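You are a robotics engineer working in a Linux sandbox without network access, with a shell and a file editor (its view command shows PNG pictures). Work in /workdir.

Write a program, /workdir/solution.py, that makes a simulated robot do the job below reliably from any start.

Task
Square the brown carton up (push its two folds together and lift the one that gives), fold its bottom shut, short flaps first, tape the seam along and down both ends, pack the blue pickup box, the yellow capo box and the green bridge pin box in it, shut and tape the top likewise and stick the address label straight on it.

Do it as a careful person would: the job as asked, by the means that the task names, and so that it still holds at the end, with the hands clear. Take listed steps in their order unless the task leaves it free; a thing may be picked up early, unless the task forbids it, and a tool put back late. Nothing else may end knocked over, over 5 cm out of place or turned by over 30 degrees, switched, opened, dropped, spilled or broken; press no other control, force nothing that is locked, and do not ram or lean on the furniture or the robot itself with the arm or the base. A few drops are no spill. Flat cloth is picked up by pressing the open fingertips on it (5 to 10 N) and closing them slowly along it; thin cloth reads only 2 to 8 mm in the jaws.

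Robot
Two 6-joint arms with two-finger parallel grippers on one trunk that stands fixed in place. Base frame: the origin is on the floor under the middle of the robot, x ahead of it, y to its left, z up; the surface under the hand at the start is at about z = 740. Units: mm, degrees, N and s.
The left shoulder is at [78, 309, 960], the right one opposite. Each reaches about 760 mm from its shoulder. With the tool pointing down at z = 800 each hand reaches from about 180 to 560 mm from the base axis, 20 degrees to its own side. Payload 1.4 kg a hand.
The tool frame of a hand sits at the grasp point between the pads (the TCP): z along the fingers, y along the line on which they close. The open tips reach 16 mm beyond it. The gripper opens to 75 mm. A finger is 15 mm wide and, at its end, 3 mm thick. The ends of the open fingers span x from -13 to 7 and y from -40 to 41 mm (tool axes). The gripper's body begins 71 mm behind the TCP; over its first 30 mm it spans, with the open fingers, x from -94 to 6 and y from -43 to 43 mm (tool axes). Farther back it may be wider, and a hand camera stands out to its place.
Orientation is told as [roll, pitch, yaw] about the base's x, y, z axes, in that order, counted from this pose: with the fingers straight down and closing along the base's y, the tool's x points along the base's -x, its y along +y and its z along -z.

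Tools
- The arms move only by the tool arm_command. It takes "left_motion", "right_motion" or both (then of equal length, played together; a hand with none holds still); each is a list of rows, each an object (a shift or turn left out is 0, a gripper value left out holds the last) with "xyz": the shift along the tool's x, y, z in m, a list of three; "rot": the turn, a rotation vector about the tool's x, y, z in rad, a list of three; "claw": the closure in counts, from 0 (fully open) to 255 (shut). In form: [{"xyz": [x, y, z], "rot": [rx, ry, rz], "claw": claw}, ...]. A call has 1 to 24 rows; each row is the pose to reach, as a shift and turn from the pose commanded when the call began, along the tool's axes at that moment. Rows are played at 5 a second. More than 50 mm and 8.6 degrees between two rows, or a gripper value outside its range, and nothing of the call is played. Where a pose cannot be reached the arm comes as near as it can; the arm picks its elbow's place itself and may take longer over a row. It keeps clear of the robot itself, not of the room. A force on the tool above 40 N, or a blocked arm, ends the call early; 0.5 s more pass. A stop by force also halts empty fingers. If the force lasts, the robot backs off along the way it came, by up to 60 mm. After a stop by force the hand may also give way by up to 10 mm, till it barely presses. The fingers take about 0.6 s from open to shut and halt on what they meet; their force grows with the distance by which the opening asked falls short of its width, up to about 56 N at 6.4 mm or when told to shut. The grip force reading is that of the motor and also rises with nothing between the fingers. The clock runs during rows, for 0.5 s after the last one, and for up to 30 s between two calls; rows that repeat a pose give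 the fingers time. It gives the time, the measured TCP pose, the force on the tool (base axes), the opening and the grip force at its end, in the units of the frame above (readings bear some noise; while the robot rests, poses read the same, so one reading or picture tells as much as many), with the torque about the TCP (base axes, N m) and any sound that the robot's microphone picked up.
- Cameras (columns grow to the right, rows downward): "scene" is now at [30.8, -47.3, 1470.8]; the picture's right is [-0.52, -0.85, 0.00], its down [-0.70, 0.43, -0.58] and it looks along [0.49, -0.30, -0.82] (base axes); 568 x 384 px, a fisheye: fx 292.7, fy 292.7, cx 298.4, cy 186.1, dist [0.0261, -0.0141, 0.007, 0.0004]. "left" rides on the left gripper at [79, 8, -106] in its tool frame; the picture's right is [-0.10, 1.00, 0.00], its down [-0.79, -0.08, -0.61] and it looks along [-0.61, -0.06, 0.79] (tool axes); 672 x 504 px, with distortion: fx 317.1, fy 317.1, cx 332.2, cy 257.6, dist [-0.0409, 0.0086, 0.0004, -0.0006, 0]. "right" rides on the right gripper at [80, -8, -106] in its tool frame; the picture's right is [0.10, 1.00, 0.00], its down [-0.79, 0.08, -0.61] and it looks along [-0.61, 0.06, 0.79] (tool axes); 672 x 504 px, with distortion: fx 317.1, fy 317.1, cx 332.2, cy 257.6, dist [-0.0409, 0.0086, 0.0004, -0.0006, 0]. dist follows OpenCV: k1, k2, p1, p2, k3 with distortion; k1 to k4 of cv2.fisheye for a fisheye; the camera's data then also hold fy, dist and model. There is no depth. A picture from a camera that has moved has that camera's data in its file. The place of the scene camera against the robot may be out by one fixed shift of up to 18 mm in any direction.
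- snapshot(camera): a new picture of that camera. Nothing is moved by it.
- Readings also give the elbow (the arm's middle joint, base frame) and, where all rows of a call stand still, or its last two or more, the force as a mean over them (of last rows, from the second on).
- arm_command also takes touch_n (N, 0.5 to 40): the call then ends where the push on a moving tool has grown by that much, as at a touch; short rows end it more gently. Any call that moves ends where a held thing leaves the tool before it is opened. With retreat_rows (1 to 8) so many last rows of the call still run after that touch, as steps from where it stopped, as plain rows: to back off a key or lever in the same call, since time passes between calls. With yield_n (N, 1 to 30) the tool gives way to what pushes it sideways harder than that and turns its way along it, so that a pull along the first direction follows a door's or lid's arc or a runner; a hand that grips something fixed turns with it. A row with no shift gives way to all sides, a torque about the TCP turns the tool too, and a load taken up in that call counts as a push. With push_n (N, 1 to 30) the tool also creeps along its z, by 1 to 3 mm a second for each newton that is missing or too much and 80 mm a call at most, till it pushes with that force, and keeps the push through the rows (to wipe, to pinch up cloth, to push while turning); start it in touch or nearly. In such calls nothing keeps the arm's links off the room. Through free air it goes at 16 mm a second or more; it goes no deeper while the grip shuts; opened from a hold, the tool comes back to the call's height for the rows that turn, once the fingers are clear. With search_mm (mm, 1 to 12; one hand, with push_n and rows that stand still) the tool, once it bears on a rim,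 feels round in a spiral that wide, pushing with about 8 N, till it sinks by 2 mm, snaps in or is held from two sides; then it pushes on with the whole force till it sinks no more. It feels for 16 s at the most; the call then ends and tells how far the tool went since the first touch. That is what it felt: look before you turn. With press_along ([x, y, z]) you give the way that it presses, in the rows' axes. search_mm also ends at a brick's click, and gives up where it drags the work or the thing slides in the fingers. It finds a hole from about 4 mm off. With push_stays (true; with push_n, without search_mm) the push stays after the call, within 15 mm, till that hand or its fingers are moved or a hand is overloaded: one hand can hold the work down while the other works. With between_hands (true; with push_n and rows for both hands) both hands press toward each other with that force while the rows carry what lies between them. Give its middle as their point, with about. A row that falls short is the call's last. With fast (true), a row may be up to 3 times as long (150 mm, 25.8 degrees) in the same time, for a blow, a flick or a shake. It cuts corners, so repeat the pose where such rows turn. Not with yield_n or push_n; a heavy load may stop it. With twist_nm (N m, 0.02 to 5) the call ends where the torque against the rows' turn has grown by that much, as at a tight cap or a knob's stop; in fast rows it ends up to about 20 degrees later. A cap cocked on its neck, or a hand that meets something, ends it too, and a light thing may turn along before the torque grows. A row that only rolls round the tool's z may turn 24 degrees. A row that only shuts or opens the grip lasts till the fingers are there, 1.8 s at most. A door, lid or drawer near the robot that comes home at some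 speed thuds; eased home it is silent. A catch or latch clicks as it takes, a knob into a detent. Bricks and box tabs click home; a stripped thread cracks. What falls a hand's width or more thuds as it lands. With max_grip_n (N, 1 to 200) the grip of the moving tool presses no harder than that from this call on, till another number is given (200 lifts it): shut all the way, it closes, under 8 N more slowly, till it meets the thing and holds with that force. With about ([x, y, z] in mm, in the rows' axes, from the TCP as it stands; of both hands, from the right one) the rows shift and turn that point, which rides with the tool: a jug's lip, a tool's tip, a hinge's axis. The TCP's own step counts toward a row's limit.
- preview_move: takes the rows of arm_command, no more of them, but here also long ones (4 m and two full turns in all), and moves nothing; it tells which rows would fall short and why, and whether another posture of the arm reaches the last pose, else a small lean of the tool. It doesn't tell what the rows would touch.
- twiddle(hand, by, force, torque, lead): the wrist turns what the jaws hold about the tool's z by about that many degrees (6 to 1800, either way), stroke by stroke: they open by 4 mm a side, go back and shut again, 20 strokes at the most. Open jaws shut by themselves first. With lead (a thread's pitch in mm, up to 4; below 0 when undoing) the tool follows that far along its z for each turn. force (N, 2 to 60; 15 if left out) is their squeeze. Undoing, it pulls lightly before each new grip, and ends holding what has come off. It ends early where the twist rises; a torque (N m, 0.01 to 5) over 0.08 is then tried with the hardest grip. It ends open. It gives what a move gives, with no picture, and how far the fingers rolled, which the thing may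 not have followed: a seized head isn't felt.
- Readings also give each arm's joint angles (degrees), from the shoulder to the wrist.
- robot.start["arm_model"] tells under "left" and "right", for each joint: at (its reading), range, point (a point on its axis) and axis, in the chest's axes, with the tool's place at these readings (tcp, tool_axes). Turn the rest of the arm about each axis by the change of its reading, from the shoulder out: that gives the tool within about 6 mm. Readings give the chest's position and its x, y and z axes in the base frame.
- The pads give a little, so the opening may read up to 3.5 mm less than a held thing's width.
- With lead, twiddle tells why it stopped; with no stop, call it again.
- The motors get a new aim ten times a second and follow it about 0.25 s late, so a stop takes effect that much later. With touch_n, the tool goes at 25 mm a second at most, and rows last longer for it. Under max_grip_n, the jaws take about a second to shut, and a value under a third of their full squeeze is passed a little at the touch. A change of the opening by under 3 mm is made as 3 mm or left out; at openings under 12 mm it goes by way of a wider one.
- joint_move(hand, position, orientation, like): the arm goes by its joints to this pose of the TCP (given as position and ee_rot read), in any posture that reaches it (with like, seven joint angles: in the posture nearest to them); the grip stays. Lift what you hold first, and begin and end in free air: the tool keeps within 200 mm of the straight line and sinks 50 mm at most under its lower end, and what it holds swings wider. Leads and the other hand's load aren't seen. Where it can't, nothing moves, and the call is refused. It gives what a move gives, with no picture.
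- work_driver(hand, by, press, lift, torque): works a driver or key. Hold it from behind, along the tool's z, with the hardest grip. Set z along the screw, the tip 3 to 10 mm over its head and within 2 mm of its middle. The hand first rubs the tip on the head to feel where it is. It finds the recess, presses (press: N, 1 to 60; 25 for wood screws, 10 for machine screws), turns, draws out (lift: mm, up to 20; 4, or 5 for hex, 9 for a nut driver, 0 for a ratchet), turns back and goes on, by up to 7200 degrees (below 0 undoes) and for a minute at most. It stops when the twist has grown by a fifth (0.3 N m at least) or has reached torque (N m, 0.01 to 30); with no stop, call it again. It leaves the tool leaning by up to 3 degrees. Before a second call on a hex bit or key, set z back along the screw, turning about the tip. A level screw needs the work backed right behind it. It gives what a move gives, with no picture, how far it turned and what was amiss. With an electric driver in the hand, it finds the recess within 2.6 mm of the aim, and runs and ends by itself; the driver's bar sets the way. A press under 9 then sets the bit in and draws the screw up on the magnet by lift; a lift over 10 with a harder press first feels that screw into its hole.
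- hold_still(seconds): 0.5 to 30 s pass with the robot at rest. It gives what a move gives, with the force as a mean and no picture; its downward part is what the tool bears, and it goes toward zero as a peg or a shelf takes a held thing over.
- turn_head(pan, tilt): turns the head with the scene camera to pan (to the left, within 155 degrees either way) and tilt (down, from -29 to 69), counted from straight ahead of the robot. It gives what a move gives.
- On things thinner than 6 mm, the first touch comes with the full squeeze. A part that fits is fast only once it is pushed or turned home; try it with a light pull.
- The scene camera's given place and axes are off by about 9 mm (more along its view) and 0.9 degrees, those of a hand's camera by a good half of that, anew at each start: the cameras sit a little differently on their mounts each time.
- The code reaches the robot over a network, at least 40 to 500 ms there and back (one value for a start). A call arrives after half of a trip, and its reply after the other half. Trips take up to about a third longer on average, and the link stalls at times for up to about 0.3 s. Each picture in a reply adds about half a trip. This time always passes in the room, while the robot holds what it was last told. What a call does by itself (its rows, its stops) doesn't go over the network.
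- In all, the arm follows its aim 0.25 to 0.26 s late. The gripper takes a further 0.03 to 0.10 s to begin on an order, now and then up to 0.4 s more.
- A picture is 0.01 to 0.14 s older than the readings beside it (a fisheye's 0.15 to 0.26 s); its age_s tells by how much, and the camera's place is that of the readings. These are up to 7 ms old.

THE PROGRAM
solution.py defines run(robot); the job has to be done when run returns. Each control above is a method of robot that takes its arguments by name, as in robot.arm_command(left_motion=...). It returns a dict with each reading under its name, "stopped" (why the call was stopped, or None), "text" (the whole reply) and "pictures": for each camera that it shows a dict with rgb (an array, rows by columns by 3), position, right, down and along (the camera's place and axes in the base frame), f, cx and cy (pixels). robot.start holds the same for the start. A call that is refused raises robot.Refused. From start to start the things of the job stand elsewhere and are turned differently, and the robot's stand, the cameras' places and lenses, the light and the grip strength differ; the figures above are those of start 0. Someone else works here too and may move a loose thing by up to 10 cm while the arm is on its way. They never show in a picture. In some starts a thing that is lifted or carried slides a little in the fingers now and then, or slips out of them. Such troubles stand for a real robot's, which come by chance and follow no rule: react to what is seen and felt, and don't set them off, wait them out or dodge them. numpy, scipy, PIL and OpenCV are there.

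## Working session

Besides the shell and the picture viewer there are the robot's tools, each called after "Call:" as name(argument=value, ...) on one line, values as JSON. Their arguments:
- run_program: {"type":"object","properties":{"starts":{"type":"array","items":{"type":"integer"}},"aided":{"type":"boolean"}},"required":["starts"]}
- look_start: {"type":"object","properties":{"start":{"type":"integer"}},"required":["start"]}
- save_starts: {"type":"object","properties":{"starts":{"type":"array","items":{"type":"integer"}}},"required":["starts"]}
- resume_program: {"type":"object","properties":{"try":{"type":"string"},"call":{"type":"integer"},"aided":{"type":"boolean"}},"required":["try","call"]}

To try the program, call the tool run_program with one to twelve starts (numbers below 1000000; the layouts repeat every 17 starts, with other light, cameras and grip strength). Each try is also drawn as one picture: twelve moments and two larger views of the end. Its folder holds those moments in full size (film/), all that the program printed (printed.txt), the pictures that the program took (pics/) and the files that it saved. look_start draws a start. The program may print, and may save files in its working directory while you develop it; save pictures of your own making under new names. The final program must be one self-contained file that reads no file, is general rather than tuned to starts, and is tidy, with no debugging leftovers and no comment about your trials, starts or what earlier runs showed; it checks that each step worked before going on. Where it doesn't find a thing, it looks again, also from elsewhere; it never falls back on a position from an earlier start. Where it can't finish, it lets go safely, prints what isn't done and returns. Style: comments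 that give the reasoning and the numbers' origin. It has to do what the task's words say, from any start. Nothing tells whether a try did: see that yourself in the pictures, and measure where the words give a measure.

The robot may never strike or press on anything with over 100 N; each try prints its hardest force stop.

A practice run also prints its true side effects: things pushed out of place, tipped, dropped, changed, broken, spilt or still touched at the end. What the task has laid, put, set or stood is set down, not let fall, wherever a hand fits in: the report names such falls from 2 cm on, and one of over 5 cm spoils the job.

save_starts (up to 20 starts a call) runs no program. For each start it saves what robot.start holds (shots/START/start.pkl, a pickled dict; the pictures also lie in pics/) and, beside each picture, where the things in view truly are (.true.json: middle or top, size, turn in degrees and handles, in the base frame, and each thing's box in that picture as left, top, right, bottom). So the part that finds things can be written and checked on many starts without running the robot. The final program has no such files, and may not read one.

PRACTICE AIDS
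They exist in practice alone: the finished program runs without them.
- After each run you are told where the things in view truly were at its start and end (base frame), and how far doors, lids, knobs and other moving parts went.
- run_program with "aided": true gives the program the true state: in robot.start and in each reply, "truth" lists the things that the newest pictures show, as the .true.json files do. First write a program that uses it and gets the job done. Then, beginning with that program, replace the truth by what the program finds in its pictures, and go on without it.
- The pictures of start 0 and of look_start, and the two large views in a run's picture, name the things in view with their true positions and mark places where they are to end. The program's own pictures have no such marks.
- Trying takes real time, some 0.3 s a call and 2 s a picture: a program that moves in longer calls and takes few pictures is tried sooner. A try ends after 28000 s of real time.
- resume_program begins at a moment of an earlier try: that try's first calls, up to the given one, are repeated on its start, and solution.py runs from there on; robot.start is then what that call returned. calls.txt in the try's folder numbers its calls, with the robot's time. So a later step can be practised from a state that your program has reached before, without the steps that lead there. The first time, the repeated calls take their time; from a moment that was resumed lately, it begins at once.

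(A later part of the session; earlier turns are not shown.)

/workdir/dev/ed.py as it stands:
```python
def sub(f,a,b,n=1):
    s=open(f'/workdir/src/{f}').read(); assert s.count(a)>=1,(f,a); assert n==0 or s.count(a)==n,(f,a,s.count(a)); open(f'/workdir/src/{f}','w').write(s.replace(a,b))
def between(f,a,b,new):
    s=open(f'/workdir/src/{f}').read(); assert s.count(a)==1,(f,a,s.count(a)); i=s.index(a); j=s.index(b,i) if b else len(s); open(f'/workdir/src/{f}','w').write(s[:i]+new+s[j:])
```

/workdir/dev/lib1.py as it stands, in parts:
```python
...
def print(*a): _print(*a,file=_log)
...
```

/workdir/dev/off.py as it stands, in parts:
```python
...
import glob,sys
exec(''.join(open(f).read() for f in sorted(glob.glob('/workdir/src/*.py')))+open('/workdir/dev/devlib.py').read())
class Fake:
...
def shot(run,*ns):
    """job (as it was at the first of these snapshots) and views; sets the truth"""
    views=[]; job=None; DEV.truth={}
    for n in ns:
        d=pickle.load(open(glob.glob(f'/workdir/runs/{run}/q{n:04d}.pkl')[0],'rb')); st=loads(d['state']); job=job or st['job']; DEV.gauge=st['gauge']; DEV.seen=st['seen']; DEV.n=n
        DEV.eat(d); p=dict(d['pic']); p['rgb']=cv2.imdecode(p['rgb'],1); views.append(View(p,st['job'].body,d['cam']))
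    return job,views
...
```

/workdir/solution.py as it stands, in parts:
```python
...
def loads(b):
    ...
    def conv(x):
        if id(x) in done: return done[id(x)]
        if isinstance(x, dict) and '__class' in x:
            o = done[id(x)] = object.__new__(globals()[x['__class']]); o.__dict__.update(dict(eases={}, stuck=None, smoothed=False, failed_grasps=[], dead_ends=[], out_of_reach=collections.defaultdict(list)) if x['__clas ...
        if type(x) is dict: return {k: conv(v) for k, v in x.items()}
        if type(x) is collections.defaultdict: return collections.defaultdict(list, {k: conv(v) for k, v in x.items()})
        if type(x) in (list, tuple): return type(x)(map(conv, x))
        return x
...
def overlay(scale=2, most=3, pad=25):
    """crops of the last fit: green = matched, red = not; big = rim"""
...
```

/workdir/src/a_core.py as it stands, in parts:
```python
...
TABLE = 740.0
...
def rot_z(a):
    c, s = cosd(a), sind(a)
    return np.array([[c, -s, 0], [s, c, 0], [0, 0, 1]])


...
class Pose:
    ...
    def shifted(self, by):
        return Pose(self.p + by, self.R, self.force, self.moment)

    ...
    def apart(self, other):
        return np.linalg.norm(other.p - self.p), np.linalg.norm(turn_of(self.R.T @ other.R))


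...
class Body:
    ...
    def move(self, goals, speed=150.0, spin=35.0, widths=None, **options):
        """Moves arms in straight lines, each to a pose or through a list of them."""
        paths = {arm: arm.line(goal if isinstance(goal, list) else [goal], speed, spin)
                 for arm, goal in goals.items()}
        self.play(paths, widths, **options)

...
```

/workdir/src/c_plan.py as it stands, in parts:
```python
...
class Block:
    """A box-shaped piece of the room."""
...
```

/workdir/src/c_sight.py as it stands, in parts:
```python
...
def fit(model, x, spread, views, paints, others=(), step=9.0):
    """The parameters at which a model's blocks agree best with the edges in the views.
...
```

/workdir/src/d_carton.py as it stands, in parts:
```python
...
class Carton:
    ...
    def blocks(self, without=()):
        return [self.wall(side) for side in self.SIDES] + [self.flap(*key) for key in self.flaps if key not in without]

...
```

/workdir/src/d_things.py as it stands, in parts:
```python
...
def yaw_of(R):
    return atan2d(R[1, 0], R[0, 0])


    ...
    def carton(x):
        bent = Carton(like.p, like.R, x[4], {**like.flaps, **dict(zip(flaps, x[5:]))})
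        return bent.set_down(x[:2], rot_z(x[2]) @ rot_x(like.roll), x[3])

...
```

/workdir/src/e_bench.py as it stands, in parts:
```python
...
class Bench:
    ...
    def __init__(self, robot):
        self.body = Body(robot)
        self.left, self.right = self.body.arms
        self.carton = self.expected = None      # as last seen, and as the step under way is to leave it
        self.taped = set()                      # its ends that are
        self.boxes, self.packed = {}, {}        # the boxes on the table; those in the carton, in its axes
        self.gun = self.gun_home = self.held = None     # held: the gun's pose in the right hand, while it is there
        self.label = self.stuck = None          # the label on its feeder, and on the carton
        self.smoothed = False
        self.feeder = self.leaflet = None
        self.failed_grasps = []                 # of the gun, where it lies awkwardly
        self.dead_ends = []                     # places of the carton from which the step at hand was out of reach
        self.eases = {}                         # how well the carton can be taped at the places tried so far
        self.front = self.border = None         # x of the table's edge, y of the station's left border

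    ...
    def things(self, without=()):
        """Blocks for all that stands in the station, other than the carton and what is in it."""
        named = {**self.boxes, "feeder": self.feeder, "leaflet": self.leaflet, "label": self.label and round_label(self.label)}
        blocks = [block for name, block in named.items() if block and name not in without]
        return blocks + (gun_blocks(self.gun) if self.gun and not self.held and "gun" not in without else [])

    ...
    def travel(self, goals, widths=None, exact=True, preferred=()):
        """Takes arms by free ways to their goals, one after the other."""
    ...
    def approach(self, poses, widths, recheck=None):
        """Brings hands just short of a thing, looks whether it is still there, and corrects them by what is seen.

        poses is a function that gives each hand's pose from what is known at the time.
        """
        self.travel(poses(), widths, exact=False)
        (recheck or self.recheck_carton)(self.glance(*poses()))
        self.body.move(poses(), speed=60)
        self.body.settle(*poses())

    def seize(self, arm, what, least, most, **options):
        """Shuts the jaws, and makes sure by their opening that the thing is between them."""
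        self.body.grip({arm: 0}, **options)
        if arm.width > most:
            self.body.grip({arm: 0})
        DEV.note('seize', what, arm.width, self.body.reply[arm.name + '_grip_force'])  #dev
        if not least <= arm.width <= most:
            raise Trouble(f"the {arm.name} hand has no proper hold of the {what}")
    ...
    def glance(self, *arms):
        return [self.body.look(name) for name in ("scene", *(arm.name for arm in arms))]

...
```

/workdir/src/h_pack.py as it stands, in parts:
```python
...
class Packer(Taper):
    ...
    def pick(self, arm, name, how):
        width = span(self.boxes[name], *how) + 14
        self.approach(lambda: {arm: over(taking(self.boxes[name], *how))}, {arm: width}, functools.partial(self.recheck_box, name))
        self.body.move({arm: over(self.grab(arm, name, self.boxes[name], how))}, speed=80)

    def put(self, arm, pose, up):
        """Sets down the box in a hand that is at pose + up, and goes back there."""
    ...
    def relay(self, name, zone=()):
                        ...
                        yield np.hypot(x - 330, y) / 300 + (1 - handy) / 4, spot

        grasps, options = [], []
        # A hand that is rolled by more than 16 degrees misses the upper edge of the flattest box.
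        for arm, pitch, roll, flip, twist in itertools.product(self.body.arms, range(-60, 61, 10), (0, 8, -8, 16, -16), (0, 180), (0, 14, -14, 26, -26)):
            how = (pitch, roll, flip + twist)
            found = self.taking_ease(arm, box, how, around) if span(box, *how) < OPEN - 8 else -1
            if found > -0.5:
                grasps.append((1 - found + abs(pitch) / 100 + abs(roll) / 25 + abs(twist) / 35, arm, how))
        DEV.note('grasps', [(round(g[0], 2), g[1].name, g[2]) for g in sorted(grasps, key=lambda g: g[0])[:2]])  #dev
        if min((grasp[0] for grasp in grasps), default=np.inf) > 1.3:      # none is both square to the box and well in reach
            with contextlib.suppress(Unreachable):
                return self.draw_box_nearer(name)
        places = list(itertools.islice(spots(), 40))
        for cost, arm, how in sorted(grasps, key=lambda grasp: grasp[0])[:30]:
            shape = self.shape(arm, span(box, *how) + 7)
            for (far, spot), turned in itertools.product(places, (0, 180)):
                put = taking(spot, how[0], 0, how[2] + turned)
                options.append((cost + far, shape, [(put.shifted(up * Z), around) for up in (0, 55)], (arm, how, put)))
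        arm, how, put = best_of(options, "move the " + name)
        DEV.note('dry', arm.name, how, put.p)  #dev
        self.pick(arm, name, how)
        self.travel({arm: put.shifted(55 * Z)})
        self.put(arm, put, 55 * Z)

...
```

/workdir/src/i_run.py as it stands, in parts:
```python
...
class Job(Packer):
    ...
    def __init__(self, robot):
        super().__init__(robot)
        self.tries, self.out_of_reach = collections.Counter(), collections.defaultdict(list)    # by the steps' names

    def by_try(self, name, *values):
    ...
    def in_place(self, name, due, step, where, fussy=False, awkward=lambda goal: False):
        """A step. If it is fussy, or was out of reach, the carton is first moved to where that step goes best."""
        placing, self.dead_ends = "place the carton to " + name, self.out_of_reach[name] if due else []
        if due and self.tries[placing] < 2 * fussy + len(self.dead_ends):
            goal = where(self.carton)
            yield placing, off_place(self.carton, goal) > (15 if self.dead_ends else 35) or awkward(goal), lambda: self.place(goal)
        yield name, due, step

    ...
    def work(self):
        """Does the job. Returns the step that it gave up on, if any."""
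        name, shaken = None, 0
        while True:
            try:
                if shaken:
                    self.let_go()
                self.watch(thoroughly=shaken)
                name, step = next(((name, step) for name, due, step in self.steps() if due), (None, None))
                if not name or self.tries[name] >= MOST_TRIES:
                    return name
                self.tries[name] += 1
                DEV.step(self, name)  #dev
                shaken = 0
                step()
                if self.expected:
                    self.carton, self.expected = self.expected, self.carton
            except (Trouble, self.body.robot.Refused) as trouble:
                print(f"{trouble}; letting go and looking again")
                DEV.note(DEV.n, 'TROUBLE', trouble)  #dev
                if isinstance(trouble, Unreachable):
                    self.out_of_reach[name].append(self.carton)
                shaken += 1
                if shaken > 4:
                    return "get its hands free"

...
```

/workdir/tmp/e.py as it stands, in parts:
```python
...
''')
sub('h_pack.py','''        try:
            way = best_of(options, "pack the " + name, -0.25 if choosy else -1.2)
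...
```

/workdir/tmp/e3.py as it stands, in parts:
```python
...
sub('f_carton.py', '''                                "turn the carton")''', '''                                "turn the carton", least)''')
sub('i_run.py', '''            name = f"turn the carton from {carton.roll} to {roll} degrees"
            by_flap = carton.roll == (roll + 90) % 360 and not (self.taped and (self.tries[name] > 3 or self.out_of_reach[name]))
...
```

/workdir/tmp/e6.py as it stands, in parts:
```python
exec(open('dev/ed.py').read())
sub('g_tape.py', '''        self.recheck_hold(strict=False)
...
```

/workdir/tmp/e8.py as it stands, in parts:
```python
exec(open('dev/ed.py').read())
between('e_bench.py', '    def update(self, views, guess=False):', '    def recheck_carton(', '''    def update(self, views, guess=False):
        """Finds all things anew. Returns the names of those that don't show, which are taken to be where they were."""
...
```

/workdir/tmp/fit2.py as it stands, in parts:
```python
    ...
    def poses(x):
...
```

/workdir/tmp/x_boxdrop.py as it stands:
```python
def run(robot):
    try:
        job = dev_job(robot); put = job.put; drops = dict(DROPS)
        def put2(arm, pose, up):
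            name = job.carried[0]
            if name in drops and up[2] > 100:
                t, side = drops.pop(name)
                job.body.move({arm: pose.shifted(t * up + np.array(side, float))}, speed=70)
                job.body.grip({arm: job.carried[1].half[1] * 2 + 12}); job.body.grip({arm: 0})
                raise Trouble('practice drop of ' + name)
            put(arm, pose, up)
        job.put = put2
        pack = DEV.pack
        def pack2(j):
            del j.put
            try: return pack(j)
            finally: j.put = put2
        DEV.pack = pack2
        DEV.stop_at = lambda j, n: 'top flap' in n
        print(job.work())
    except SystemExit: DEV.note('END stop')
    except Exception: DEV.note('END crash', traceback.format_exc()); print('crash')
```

Call:
resume_program(try="runs/112_start84", call=468, aided=true)

```text
start 84: the program ran to its end; ended at 1173 s after 134 calls; force stops 0; side effects: none; picture: runs/113_start84/film.png
truly, at the start (base frame, mm): brown carton middle [455.0, -85.0, 742.0], turned -79.0 degrees; blue pickup box middle [288.0, 241.0, 758.0], turned 101.0 degrees; brown carton inside top [411.0, -94.0, 818.0], turned -79.0 degrees; yellow capo box middle [369.0, 109.0, 754.0], turned 133.0 degrees; green bridge pin box middle [414.0, 230.0, 753.0], turned -61.0 degrees; address label middle [660.0, 143.0, 815.0], turned -98.0 degrees; brown carton left bottom flap middle [365.0, -67.0, 748.0], turned to 0.0 degrees (shut 90.0, open 0.0); brown carton front bottom flap middle [368.0, -102.0, 742.0], turned to 0.0 degrees (shut 90.0, open 0.0); brown carton back bottom flap middle [396.0, -249.0, 751.0], turned to 0.0 degrees (shut 90.0, open 0.0); brown carton left wall middle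 [448.0, -51.0, 748.0], turned to 2.0 degrees (shut 90.0, open 0.0); brown carton back wall middle [483.0, -232.0, 751.0], turned to 178.0 degrees (shut 90.0, open 0.0); brown carton left top flap middle [532.0, -35.0, 748.0], turned to 0.0 degrees (shut 90.0, open 0.0); brown carton front top flap middle [542.0, -68.0, 742.0], turned to 0.0 degrees (shut 90.0, open 0.0); knurled brass nut middle [306.0, 350.0, 756.0], turned -90.0 degrees; chrome dome knob middle [360.0, 340.0, 749.0], turned -90.0 degrees; brown carton back top flap middle [571.0, -215.0, 751.0], turned to 0.0 degrees (shut 90.0, open 0.0)
truly, at the end (base frame, mm): brown carton middle [507.0, -207.0, 792.0], turned -81.0 degrees; blue pickup box middle [422.0, -51.0, 758.0], turned -179.0 degrees; yellow capo box middle [369.0, 109.0, 754.0], turned 135.0 degrees; green bridge pin box middle [414.0, 230.0, 753.0], turned -61.0 degrees; address label middle [660.0, 143.0, 815.0], turned -98.0 degrees; brown carton back top flap middle [357.0, -238.0, 881.0], turned to 0.9 degrees (shut 90.0, open 0.0); brown carton right top flap middle [450.0, -333.0, 877.0], turned to -0.0 degrees (shut 90.0, open 0.0); brown carton back wall middle [357.0, -238.0, 792.0], turned to 92.6 degrees (shut 90.0, open 0.0); brown carton right wall middle [450.0, -333.0, 792.0], turned to 87.4 degrees (shut 90.0, open 0.0); brown carton front top flap middle [509.0, -207.0, 881.0], turned to -2.7 degrees (shut 90.0, open 0.0); brown carton left top flap middle [414.0, -112.0, 877.0], turned to 0.0 degrees (shut 90.0, open 0.0); red tape gun middle [366.0, -510.0, 769.0], turned 17.0 degrees; brown carton right bottom flap middle [442.0, -296.0, 746.0], turned to 89.9 degrees (shut 90.0, open 0.0); brown carton left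 wall middle [414.0, -112.0, 792.0], turned to 87.4 degrees (shut 90.0, open 0.0); brown carton front bottom flap middle [470.0, -213.0, 742.0], turned to 90.2 degrees (shut 90.0, open 0.0); brown carton left bottom flap middle [422.0, -150.0, 746.0], turned to 89.9 degrees (shut 90.0, open 0.0)
truly, parts that move: brown carton left bottom flap turns from 90 (shut) to 0 (open) degrees: 0 at the start, 0 to 168 on the way, 89.9 at the end; brown carton front bottom flap turns from 90 (shut) to 0 (open) degrees: 0 at the start, -2.5 to 90.3 on the way, 90.2 at the end; brown carton back bottom flap turns from 90 (shut) to 0 (open) degrees: 0 at the start, -16.3 to 90.3 on the way, 90.1 at the end; brown carton left wall turns from 90 (shut) to 0 (open) degrees: 2 at the start, 2 to 135 on the way, 87.4 at the end; brown carton back wall turns from 90 (shut) to 0 (open) degrees: 178 at the start, 45 to 178 on the way, 92.6 at the end; brown carton left top flap turns from 90 (shut) to 0 (open) degrees: 0 at the start, 0 to 0 on the way, 0 at the end; brown carton front top flap turns from 90 (shut) to 0 (open) degrees: 0 at the start, -14.5 to 4.5 on the way, -2.7 at the end; brown carton back top flap turns from 90 (shut) to 0 (open) degrees: 0 at the start, -1 to 4.5 on the way, 0.9 at the end
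the blue pickup box is not where it was; letting go and looking again
the blue pickup box is not where it was; letting go and looking again
the blue pickup box is not where it was; letting go and looking again
the blue pickup box is not where it was; letting go and looking again
the blue pickup box is not where it was; letting go and looking again
the blue pickup box is not where it was; letting go and looking again
pack the blue pickup box
```

```bash
cd /workdir; cut -c1-200 runs/113_start84/log.txt | grep -v -E "^route|^gun|^label|^carton|^pinned|box (y|g)" | head -48
```

```text
box blue pickup box (100, 52, 36) [316.3 160.  -28.2  -0.3] 0.64
box blue pickup box (100, 36, 52) [309.7 157.  157.3  -0.3] 0.65
box blue pickup box (52, 36, 100) [287.7 159.7 139.    1.5] 0.44
box blue pickup box (100, 52, 36) [306.8 153.  -42.6  19.7   1.1 -24.7] 0.9
   471 watch [422 -223 793] y-81 r90 sq87 FB90 FT-4 RB90 BB90 LB90 | err [3 0 1] [0 0 0] sq-0 
== 471 lay the blue pickup box flat #1 (492 s)
grasps [(0.0, 'left', (0, 0, 0)), (0.1, 'left', (10, 0, 0))]
choose move the blue pickup box 1.0 [] 
dry left (0, 0, 0) [333. -10. 779.]
box blue pickup box [100.  52.  36.] [304.  151.8 -42.9  20.5  -0.6 -23.7] 0.78
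box blue pickup box (100, 52, 36) [298.2 159.9 140.6   0.7] 0.36
box blue pickup box (100, 36, 52) [298.1 144.6 132.2   0.1] 0.36
box blue pickup box (52, 36, 100) [297.8 159.1 135.8   0.3] 0.4
   476 blue pickup box  err [-1 -2 1]
seize blue pickup box 51.6 26.8
above [-1.9  0.7 -2. ]
down [-0.9  0.   3.7]
box blue pickup box [100.  52.  36.] [336.3  -9.7  -0.    1.9] 0.94
   499 watch [422 -222 794] y-81 r90 sq87 FB90 FT-3 RB90 BB90 LB90 | err [2 2 1] [0 0 0] sq-0 
== 499 pack the blue pickup box #2 (518 s)
choose pack the blue pickup box 0.04 [3, -1, 0] station 0/4 room 30 q[5 31 111 30 91 88] gap -3 to 10 [440 -333 878] by [-82 33 -82 14]
box blue pickup box [100.  52.  36.] [337.4  -6.6   2.6   0.2] 0.04
box blue pickup box (100, 52, 36) [412.4 -49.5   0.5  -1.1] 0.74
box blue pickup box (100, 36, 52) [411.7 -42.4 181.1   0.2] 0.67
box blue pickup box (52, 36, 100) [387.4 -41.7   2.7   0.5] 0.75
502 TROUBLE the blue pickup box is not where it was
box blue pickup box [100.  52.  36.] [338.4 -10.4  -2.    0.1] 0.08
box blue pickup box (100, 52, 36) [412.  -54.1   0.7   0.5] 0.91
   517 watch [421 -223 793] y-81 r90 sq87 FB90 FT-3 RB90 BB90 LB90 | err [1 1 1] [0 0 0] sq0 
== 517 pack the blue pickup box #3 (542 s)
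grasps [(1.14, 'left', (-50, -16, 0)), (1.14, 'right', (-50, -16, 0))]
choose move the blue pickup box 1.0 [] 
dry left (-50, -16, 0) [322.4 -16.1 773.3]
box blue pickup box [100.  52.  36.] [413.6 -55.1   2.1   0.7] 0.52
box blue pickup box (100, 52, 36) [358.9 -83.3  93.9  -2.2] 0.2
box blue pickup box (100, 36, 52) None 0.0
box blue pickup box (52, 36, 100) None 0.0
box blue pickup box (100, 52, 36) [410.7 -53.5   0.8   3.4   0.1  -0.9] 0.55
box blue pickup box (100, 36, 52) None 0.0
520 TROUBLE the blue pickup box is not where it was
box blue pickup box [100.  52.  36.] [412.3 -54.    0.7   0.8] 0.9
   534 watch [421 -222 794] y-81 r90 sq87 FB90 FT-3 RB90 BB90 LB90 | err [2 2 1] [0 0 0] sq-0 
== 534 pack the blue pickup box #4 (566 s)
grasps [(1.14, 'left', (-50, -16, 0)), (1.14, 'right', (-50, -16, 0))]
choose move the blue pickup box 1.0 [] 
dry left (-50, -16, 0) [322.4 -16.1 773.3]
box blue pickup box [100.  52.  36.] [411.4 -54.6   0.9   1.7] 0.54
box blue pickup box (100, 52, 36) [361.6 -49.7 146.6   0.2] 0.2
```

```bash
cd /workdir; export OMP_NUM_THREADS=1 OPENBLAS_NUM_THREADS=1; cat > tmp/t2.py <<'EOF'
from off import *
job,views=shot('113_start84',519,520); name='blue pickup box'; near=job.boxes[name]
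def model(x): return [Block([x[0],x[1],TABLE+18+x[3]],rot_z(x[2]),2*near.half)]
x,share=fit(model,[*near.p[:2],yaw_of(near.R),0],[7,7,14,2],views,['blue'],job.carton.blocks()+job.things([name]),7); print(x,share)
a=overlay(most=2)
ims=[cv2.resize(cv2.imread(f'/workdir/runs/113_start84/v{n}.jpg'),(440,330)) for n in ('0519s','0520l')]
cv2.imwrite('/workdir/tmp/m.jpg',np.vstack([a,np.hstack(ims)]))
EOF
dev/py tmp/t2.py; grep -h -E "^box .*\[1?[0-9]+\. +[0-9]+\. +[0-9]+\.\]" runs/10[4-7]_*/log.txt runs/112_*/log.txt | awk '{print int($NF*10)/10}' | sort | uniq -c | paste -s
```

```text
[413.6 -55.1   2.1   0.7] 0.5178571428571429
      7 0	     15 0.1	      9 0.2	      8 0.3	     10 0.4	     28 0.5	     58 0.6	    387 0.7	   1777 0.8	    697 0.9
```

View /workdir/tmp/m.jpg

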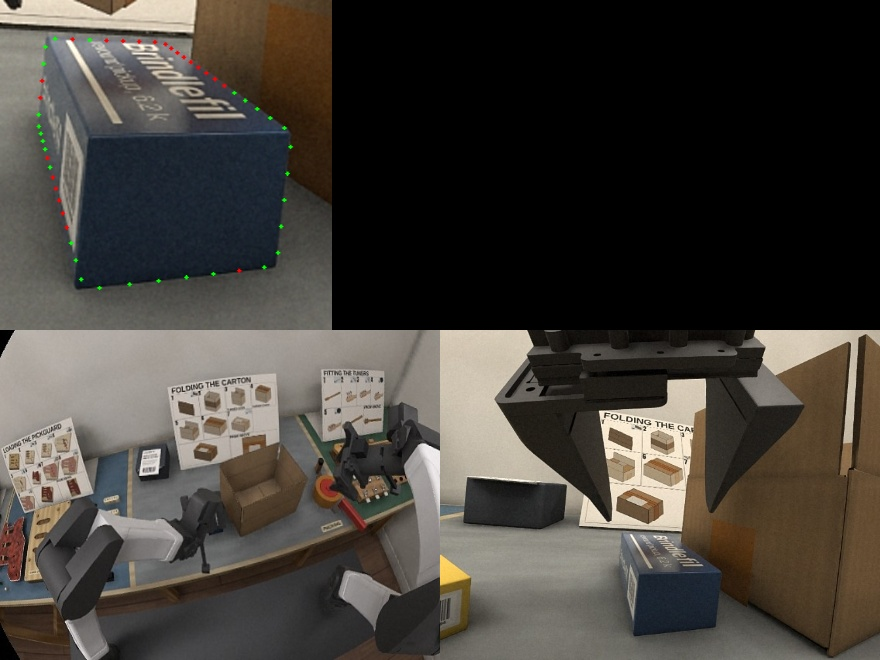

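```bash
cd /workdir; cat > tmp/ed1.py <<'EOF'
exec(open('dev/ed.py').read())
sub('e_bench.py','''        (recheck or self.recheck_carton)(self.glance(*poses()))
        self.body.move(poses(), speed=60)
''','''        try:
            (recheck or self.recheck_carton)(self.glance(*poses()))
        except Trouble:
            # If the looks in between lead back to the same pose, the thing is there, and only shows badly from here.
            here = next(iter(poses().values()))
            if not any(max(here.apart(pose)) < 10 for pose in self.blind_spots):
                self.blind_spots.append(here)
                raise
        self.blind_spots = []
        self.body.move(poses(), speed=60)
''')
sub('e_bench.py','''        self.failed_grasps = []                 # of the gun, where it lies awkwardly
''','''        self.blind_spots = []                   # poses from which a hand did not see what it had come for
        self.failed_grasps = []                 # of a thing that lies awkwardly
''')
sub('h_pack.py','''                grasps.append((1 - found + abs(pitch) / 100 + abs(roll) / 25 + abs(twist) / 35, arm, how))
''','''                failed = self.failed_grasps.count((name, arm.name, pitch // 20, flip))
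                grasps.append((1 - found + abs(pitch) / 100 + abs(roll) / 25 + abs(twist) / 35 + 0.4 * failed, arm, how))
''')
sub('h_pack.py','''        self.pick(arm, name, how)
        self.travel({arm: put.shifted(55 * Z)})
''','''        self.failed_grasps.append((name, arm.name, how[0] // 20, 180 * (how[2] > 90)))      # until it has come off
        self.pick(arm, name, how)
        self.failed_grasps = []
        self.travel({arm: put.shifted(55 * Z)})
''')
sub('i_run.py','''        self.tries, self.out_of_reach = collections.Counter(), collections.defaultdict(list)    # by the steps' names
''','''        # By the steps' names: how often each was tried and broken off, and at which places of the carton it is hopeless.
        self.tries, self.failures, self.hopeless = collections.Counter(), collections.Counter(), collections.defaultdict(list)
''')
sub('i_run.py','''                if isinstance(trouble, Unreachable):
                    self.out_of_reach[name].append(self.carton)
''','''                self.failures[name] += not shaken
                if isinstance(trouble, Unreachable) or not shaken and self.failures[name] % 3 == 0:
                    self.hopeless[name].append(self.carton)
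''')
sub('i_run.py','self.out_of_reach','self.hopeless',0)
sub('i_run.py','If it is fussy, or was out of reach, the carton','If it is fussy, or hopeless as things stand, the carton')
sub('e_bench.py','from which the step at hand was out of reach','at which the step at hand did not come off')
s=open('dev/devlib.py').read()
s=s.replace("dead_ends=[], out_of_reach=collections.defaultdict(list))","dead_ends=[], blind_spots=[], failures=collections.Counter(), hopeless=collections.defaultdict(list))")
open('dev/devlib.py','w').write(s)
EOF
python3 tmp/ed1.py; grep -n "out_of_reach" src/*.py tmp/g[12].py dev/off.py | cut -c1-80; (echo "DROPS = {'yellow capo box': (1, (0,0,0)), 'green bridge pin box': (0.6, (0,0,0))}"; cat tmp/x_boxdrop.py) | python3 dev/b.py 112_start84 468
```

```text
(no output)
```

Call:
resume_program(try="runs/112_start84", call=468, aided=true)

```text
start 84: the program ran to its end; ended at 1443 s after 276 calls; force stops 0; side effects: order capo was dropped, not set down; order pins was dropped, not set down; yellow capo box was let fall 19 cm into its place; green bridge pin box was let fall 11 cm into its place; picture: runs/114_start84/film.png
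truly, at the start (base frame, mm): brown carton middle [455.0, -85.0, 742.0], turned -79.0 degrees; blue pickup box middle [288.0, 241.0, 758.0], turned 101.0 degrees; brown carton inside top [411.0, -94.0, 818.0], turned -79.0 degrees; yellow capo box middle [369.0, 109.0, 754.0], turned 133.0 degrees; green bridge pin box middle [414.0, 230.0, 753.0], turned -61.0 degrees; address label middle [660.0, 143.0, 815.0], turned -98.0 degrees; brown carton left bottom flap middle [365.0, -67.0, 748.0], turned to 0.0 degrees (shut 90.0, open 0.0); brown carton front bottom flap middle [368.0, -102.0, 742.0], turned to 0.0 degrees (shut 90.0, open 0.0); brown carton back bottom flap middle [396.0, -249.0, 751.0], turned to 0.0 degrees (shut 90.0, open 0.0); brown carton left wall middle [448.0, -51.0, 748.0], turned to 2.0 degrees (shut 90.0, open 0.0); brown carton back wall middle [483.0, -232.0, 751.0], turned to 178.0 degrees (shut 90.0, open 0.0); brown carton left top flap middle [532.0, -35.0, 748.0], turned to 0.0 degrees (shut 90.0, open 0.0); brown carton front top flap middle [542.0, -68.0, 742.0], turned to 0.0 degrees (shut 90.0, open 0.0); knurled brass nut middle [306.0, 350.0, 756.0], turned -90.0 degrees; chrome dome knob middle [360.0, 340.0, 749.0], turned -90.0 degrees; brown carton back top flap middle [571.0, -215.0, 751.0], turned to 0.0 degrees (shut 90.0, open 0.0)
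truly, at the end (base frame, mm): brown carton middle [491.0, -242.0, 792.0], turned -85.0 degrees; blue pickup box middle [366.0, -256.0, 765.0], turned 95.0 degrees; yellow capo box middle [433.0, -245.0, 761.0], turned 95.0 degrees; green bridge pin box middle [425.0, -259.0, 788.0], turned -85.0 degrees; address label middle [660.0, 143.0, 815.0], turned -98.0 degrees; brown carton back top flap middle [339.0, -261.0, 881.0], turned to 0.9 degrees (shut 90.0, open 0.0); brown carton right top flap middle [424.0, -363.0, 877.0], turned to -0.0 degrees (shut 90.0, open 0.0); brown carton back wall middle [339.0, -261.0, 792.0], turned to 92.6 degrees (shut 90.0, open 0.0); brown carton front top flap middle [493.0, -241.0, 881.0], turned to -2.8 degrees (shut 90.0, open 0.0); brown carton right wall middle [424.0, -363.0, 792.0], turned to 87.4 degrees (shut 90.0, open 0.0); brown carton left top flap middle [406.0, -140.0, 877.0], turned to 0.0 degrees (shut 90.0, open 0.0); red tape gun middle [366.0, -510.0, 769.0], turned 17.0 degrees; brown carton right bottom flap middle [419.0, -325.0, 745.0], turned to 89.8 degrees (shut 90.0, open 0.0); brown carton left wall middle [406.0, -140.0, 792.0], turned to 87.4 degrees (shut 90.0, open 0.0); brown carton front bottom flap middle [453.0, -245.0, 742.0], turned to 90.1 degrees (shut 90.0, open 0.0); brown carton left bottom flap middle [410.0, -178.0, 745.0], turned to 89.8 degrees (shut 90.0, open 0.0)
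truly, parts that move: brown carton left bottom flap turns from 90 (shut) to 0 (open) degrees: 0 at the start, 0 to 89.9 on the way, 89.8 at the end; brown carton front bottom flap turns from 90 (shut) to 0 (open) degrees: 0 at the start, 0 to 90.2 on the way, 90.1 at the end; brown carton back bottom flap turns from 90 (shut) to 0 (open) degrees: 0 at the start, 0 to 90.1 on the way, 90 at the end; brown carton left wall turns from 90 (shut) to 0 (open) degrees: 2 at the start, 2 to 87.4 on the way, 87.4 at the end; brown carton back wall turns from 90 (shut) to 0 (open) degrees: 178 at the start, 92.6 to 178 on the way, 92.6 at the end; brown carton left top flap turns from 90 (shut) to 0 (open) degrees: 0 at the start, 0 to 0 on the way, 0 at the end; brown carton front top flap turns from 90 (shut) to 0 (open) degrees: 0 at the start, -2.8 to 0 on the way, -2.8 at the end; brown carton back top flap turns from 90 (shut) to 0 (open) degrees: 0 at the start, 0 to 0.9 on the way, 0.9 at the end
the blue pickup box is not where it was; letting go and looking again
the blue pickup box is not where it was; letting go and looking again
the right hand has no proper hold of the blue pickup box; letting go and looking again
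practice drop of yellow capo box; letting go and looking again
the right hand has no proper hold of the yellow capo box; letting go and looking again
practice drop of green bridge pin box; letting go and looking again
```

```bash
cd /workdir; cut -c1-200 runs/114_start84/log.txt | grep -E "^==|TROUBLE|choose|grasps|seize|above|down|in carton|inside|END|Error|line " | head -70
```

```text
== 471 lay the blue pickup box flat #1 (7 s)
grasps [(0.0, 'left', (0, 0, 180)), (0.1, 'left', (10, 0, 180))]
choose move the blue pickup box 1.0 [] 
seize blue pickup box 52.1 26.7
above [ 0.  -0.1  0.6]
down [ 0.1 -0.2  8.3]
== 493 pack the blue pickup box #2 (33 s)
choose pack the blue pickup box 0.04 [3, 1, 0] station 0/4 room 30 q[5 31 111 30 91 88] gap -3 to 10 [440 -333 878] by [-82 33 -82 14]
496 TROUBLE the blue pickup box is not where it was
== 511 pack the blue pickup box #3 (55 s)
grasps [(1.14, 'left', (-50, -16, 0)), (1.14, 'right', (-50, -16, 0))]
choose move the blue pickup box 1.0 [] 
514 TROUBLE the blue pickup box is not where it was
== 528 pack the blue pickup box #4 (78 s)
grasps [(1.14, 'right', (-50, -16, 0)), (1.54, 'left', (-50, -16, 0))]
choose move the blue pickup box 1.0 [] 
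seize blue pickup box 57.8 26.1
538 TROUBLE the right hand has no proper hold of the blue pickup box
== 554 place the carton to pack the blue pickup box #1 (113 s)
choose slide the carton 0.86 [40, 0, 1, 0] 
choose slide the carton 0.49 [32, 0, 1, 0] 
== 575 pack the blue pickup box #5 (138 s)
choose pack the blue pickup box 0.05 [3, -1, 0] station 0/4 room 30 q[1 27 116 28 91 88] gap -3 to 10 [418 -362 878] by [-82 33 -82 14]
seize blue pickup box 51.6 27.1
above [-0.7 -0.1  0.3]
down [-1.3 -0.1 -0.4]
   596 blue pickup box  err [0 1 -1] in carton [-1 -29 -1] yaw 180 tilt 0 age 0
== 600 make room #1 (167 s)
   603 blue pickup box  err [0 1 -2] in carton [-2 -29 -2] yaw 180 tilt 0 age 0
   609 blue pickup box  err [-1 0 -3] in carton [1 -29 49] yaw 181 tilt 0 age 0
== 613 pack the yellow capo box #1 (183 s)
choose pack the yellow capo box 0.28 [11, 1, 0] station 0/4 room 32 q[-1 26 125 14 82 86] gap -2 to 15 [355 -256 762] by [-32 -40 -10 0]
seize yellow capo box 47.0 26.9
631 TROUBLE practice drop of yellow capo box
== 647 pack the yellow capo box #2 (220 s)
   650 yellow capo box  err [7 1 2] in carton [-5 -33 -18] yaw 180 tilt 0 age 0
choose recover 0.35 [-12] 
seize yellow capo box 0.3 0.1
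654 TROUBLE the right hand has no proper hold of the yellow capo box
== 669 pack the green bridge pin box #1 (245 s)
grasps [(0.0, 'left', (0, 0, 180)), (0.1, 'left', (-10, 0, 180))]
choose move the green bridge pin box 1.0 [] 
seize green bridge pin box 40.5 26.8
above [0.8 0.1 0.1]
down [ 0.2 -0.4  3. ]
== 687 pack the green bridge pin box #2 (263 s)
choose pack the green bridge pin box 1.0 [11, 1, 0] 
seize green bridge pin box 40.8 26.8
708 TROUBLE practice drop of green bridge pin box
== 723 pack the green bridge pin box #3 (300 s)
   726 green bridge pin box  err [-3 8 -19] in carton [-3 -6 -16] yaw -0 tilt 0 age 0
choose recover 0.34 [-12] 
seize green bridge pin box 44.6 25.8
above [-1.2  0.8 -2.5]
down [ 0.4 -1.8  1. ]
   740 green bridge pin box  err [1 3 16] in carton [9 -6 -10] yaw 1 tilt 0 age 0
== 744 fold the right top flap #1 (324 s)
END stop
```

```bash
cd /workdir; wc -l src/*.py; ls bak
```

```text
   374 src/a_core.py
   290 src/b_view.py
   180 src/c_plan.py
   165 src/c_sight.py
   102 src/d_carton.py
    57 src/d_gun.py
   249 src/d_things.py
   291 src/e_bench.py
   465 src/f_carton.py
   383 src/g_tape.py
   325 src/h_pack.py
   186 src/i_run.py
  3067 total
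src_087
src_091
src_092
src_092pre
src_095
src_097
src_099
src_101
src_103
src_105
src_107
src_111
```

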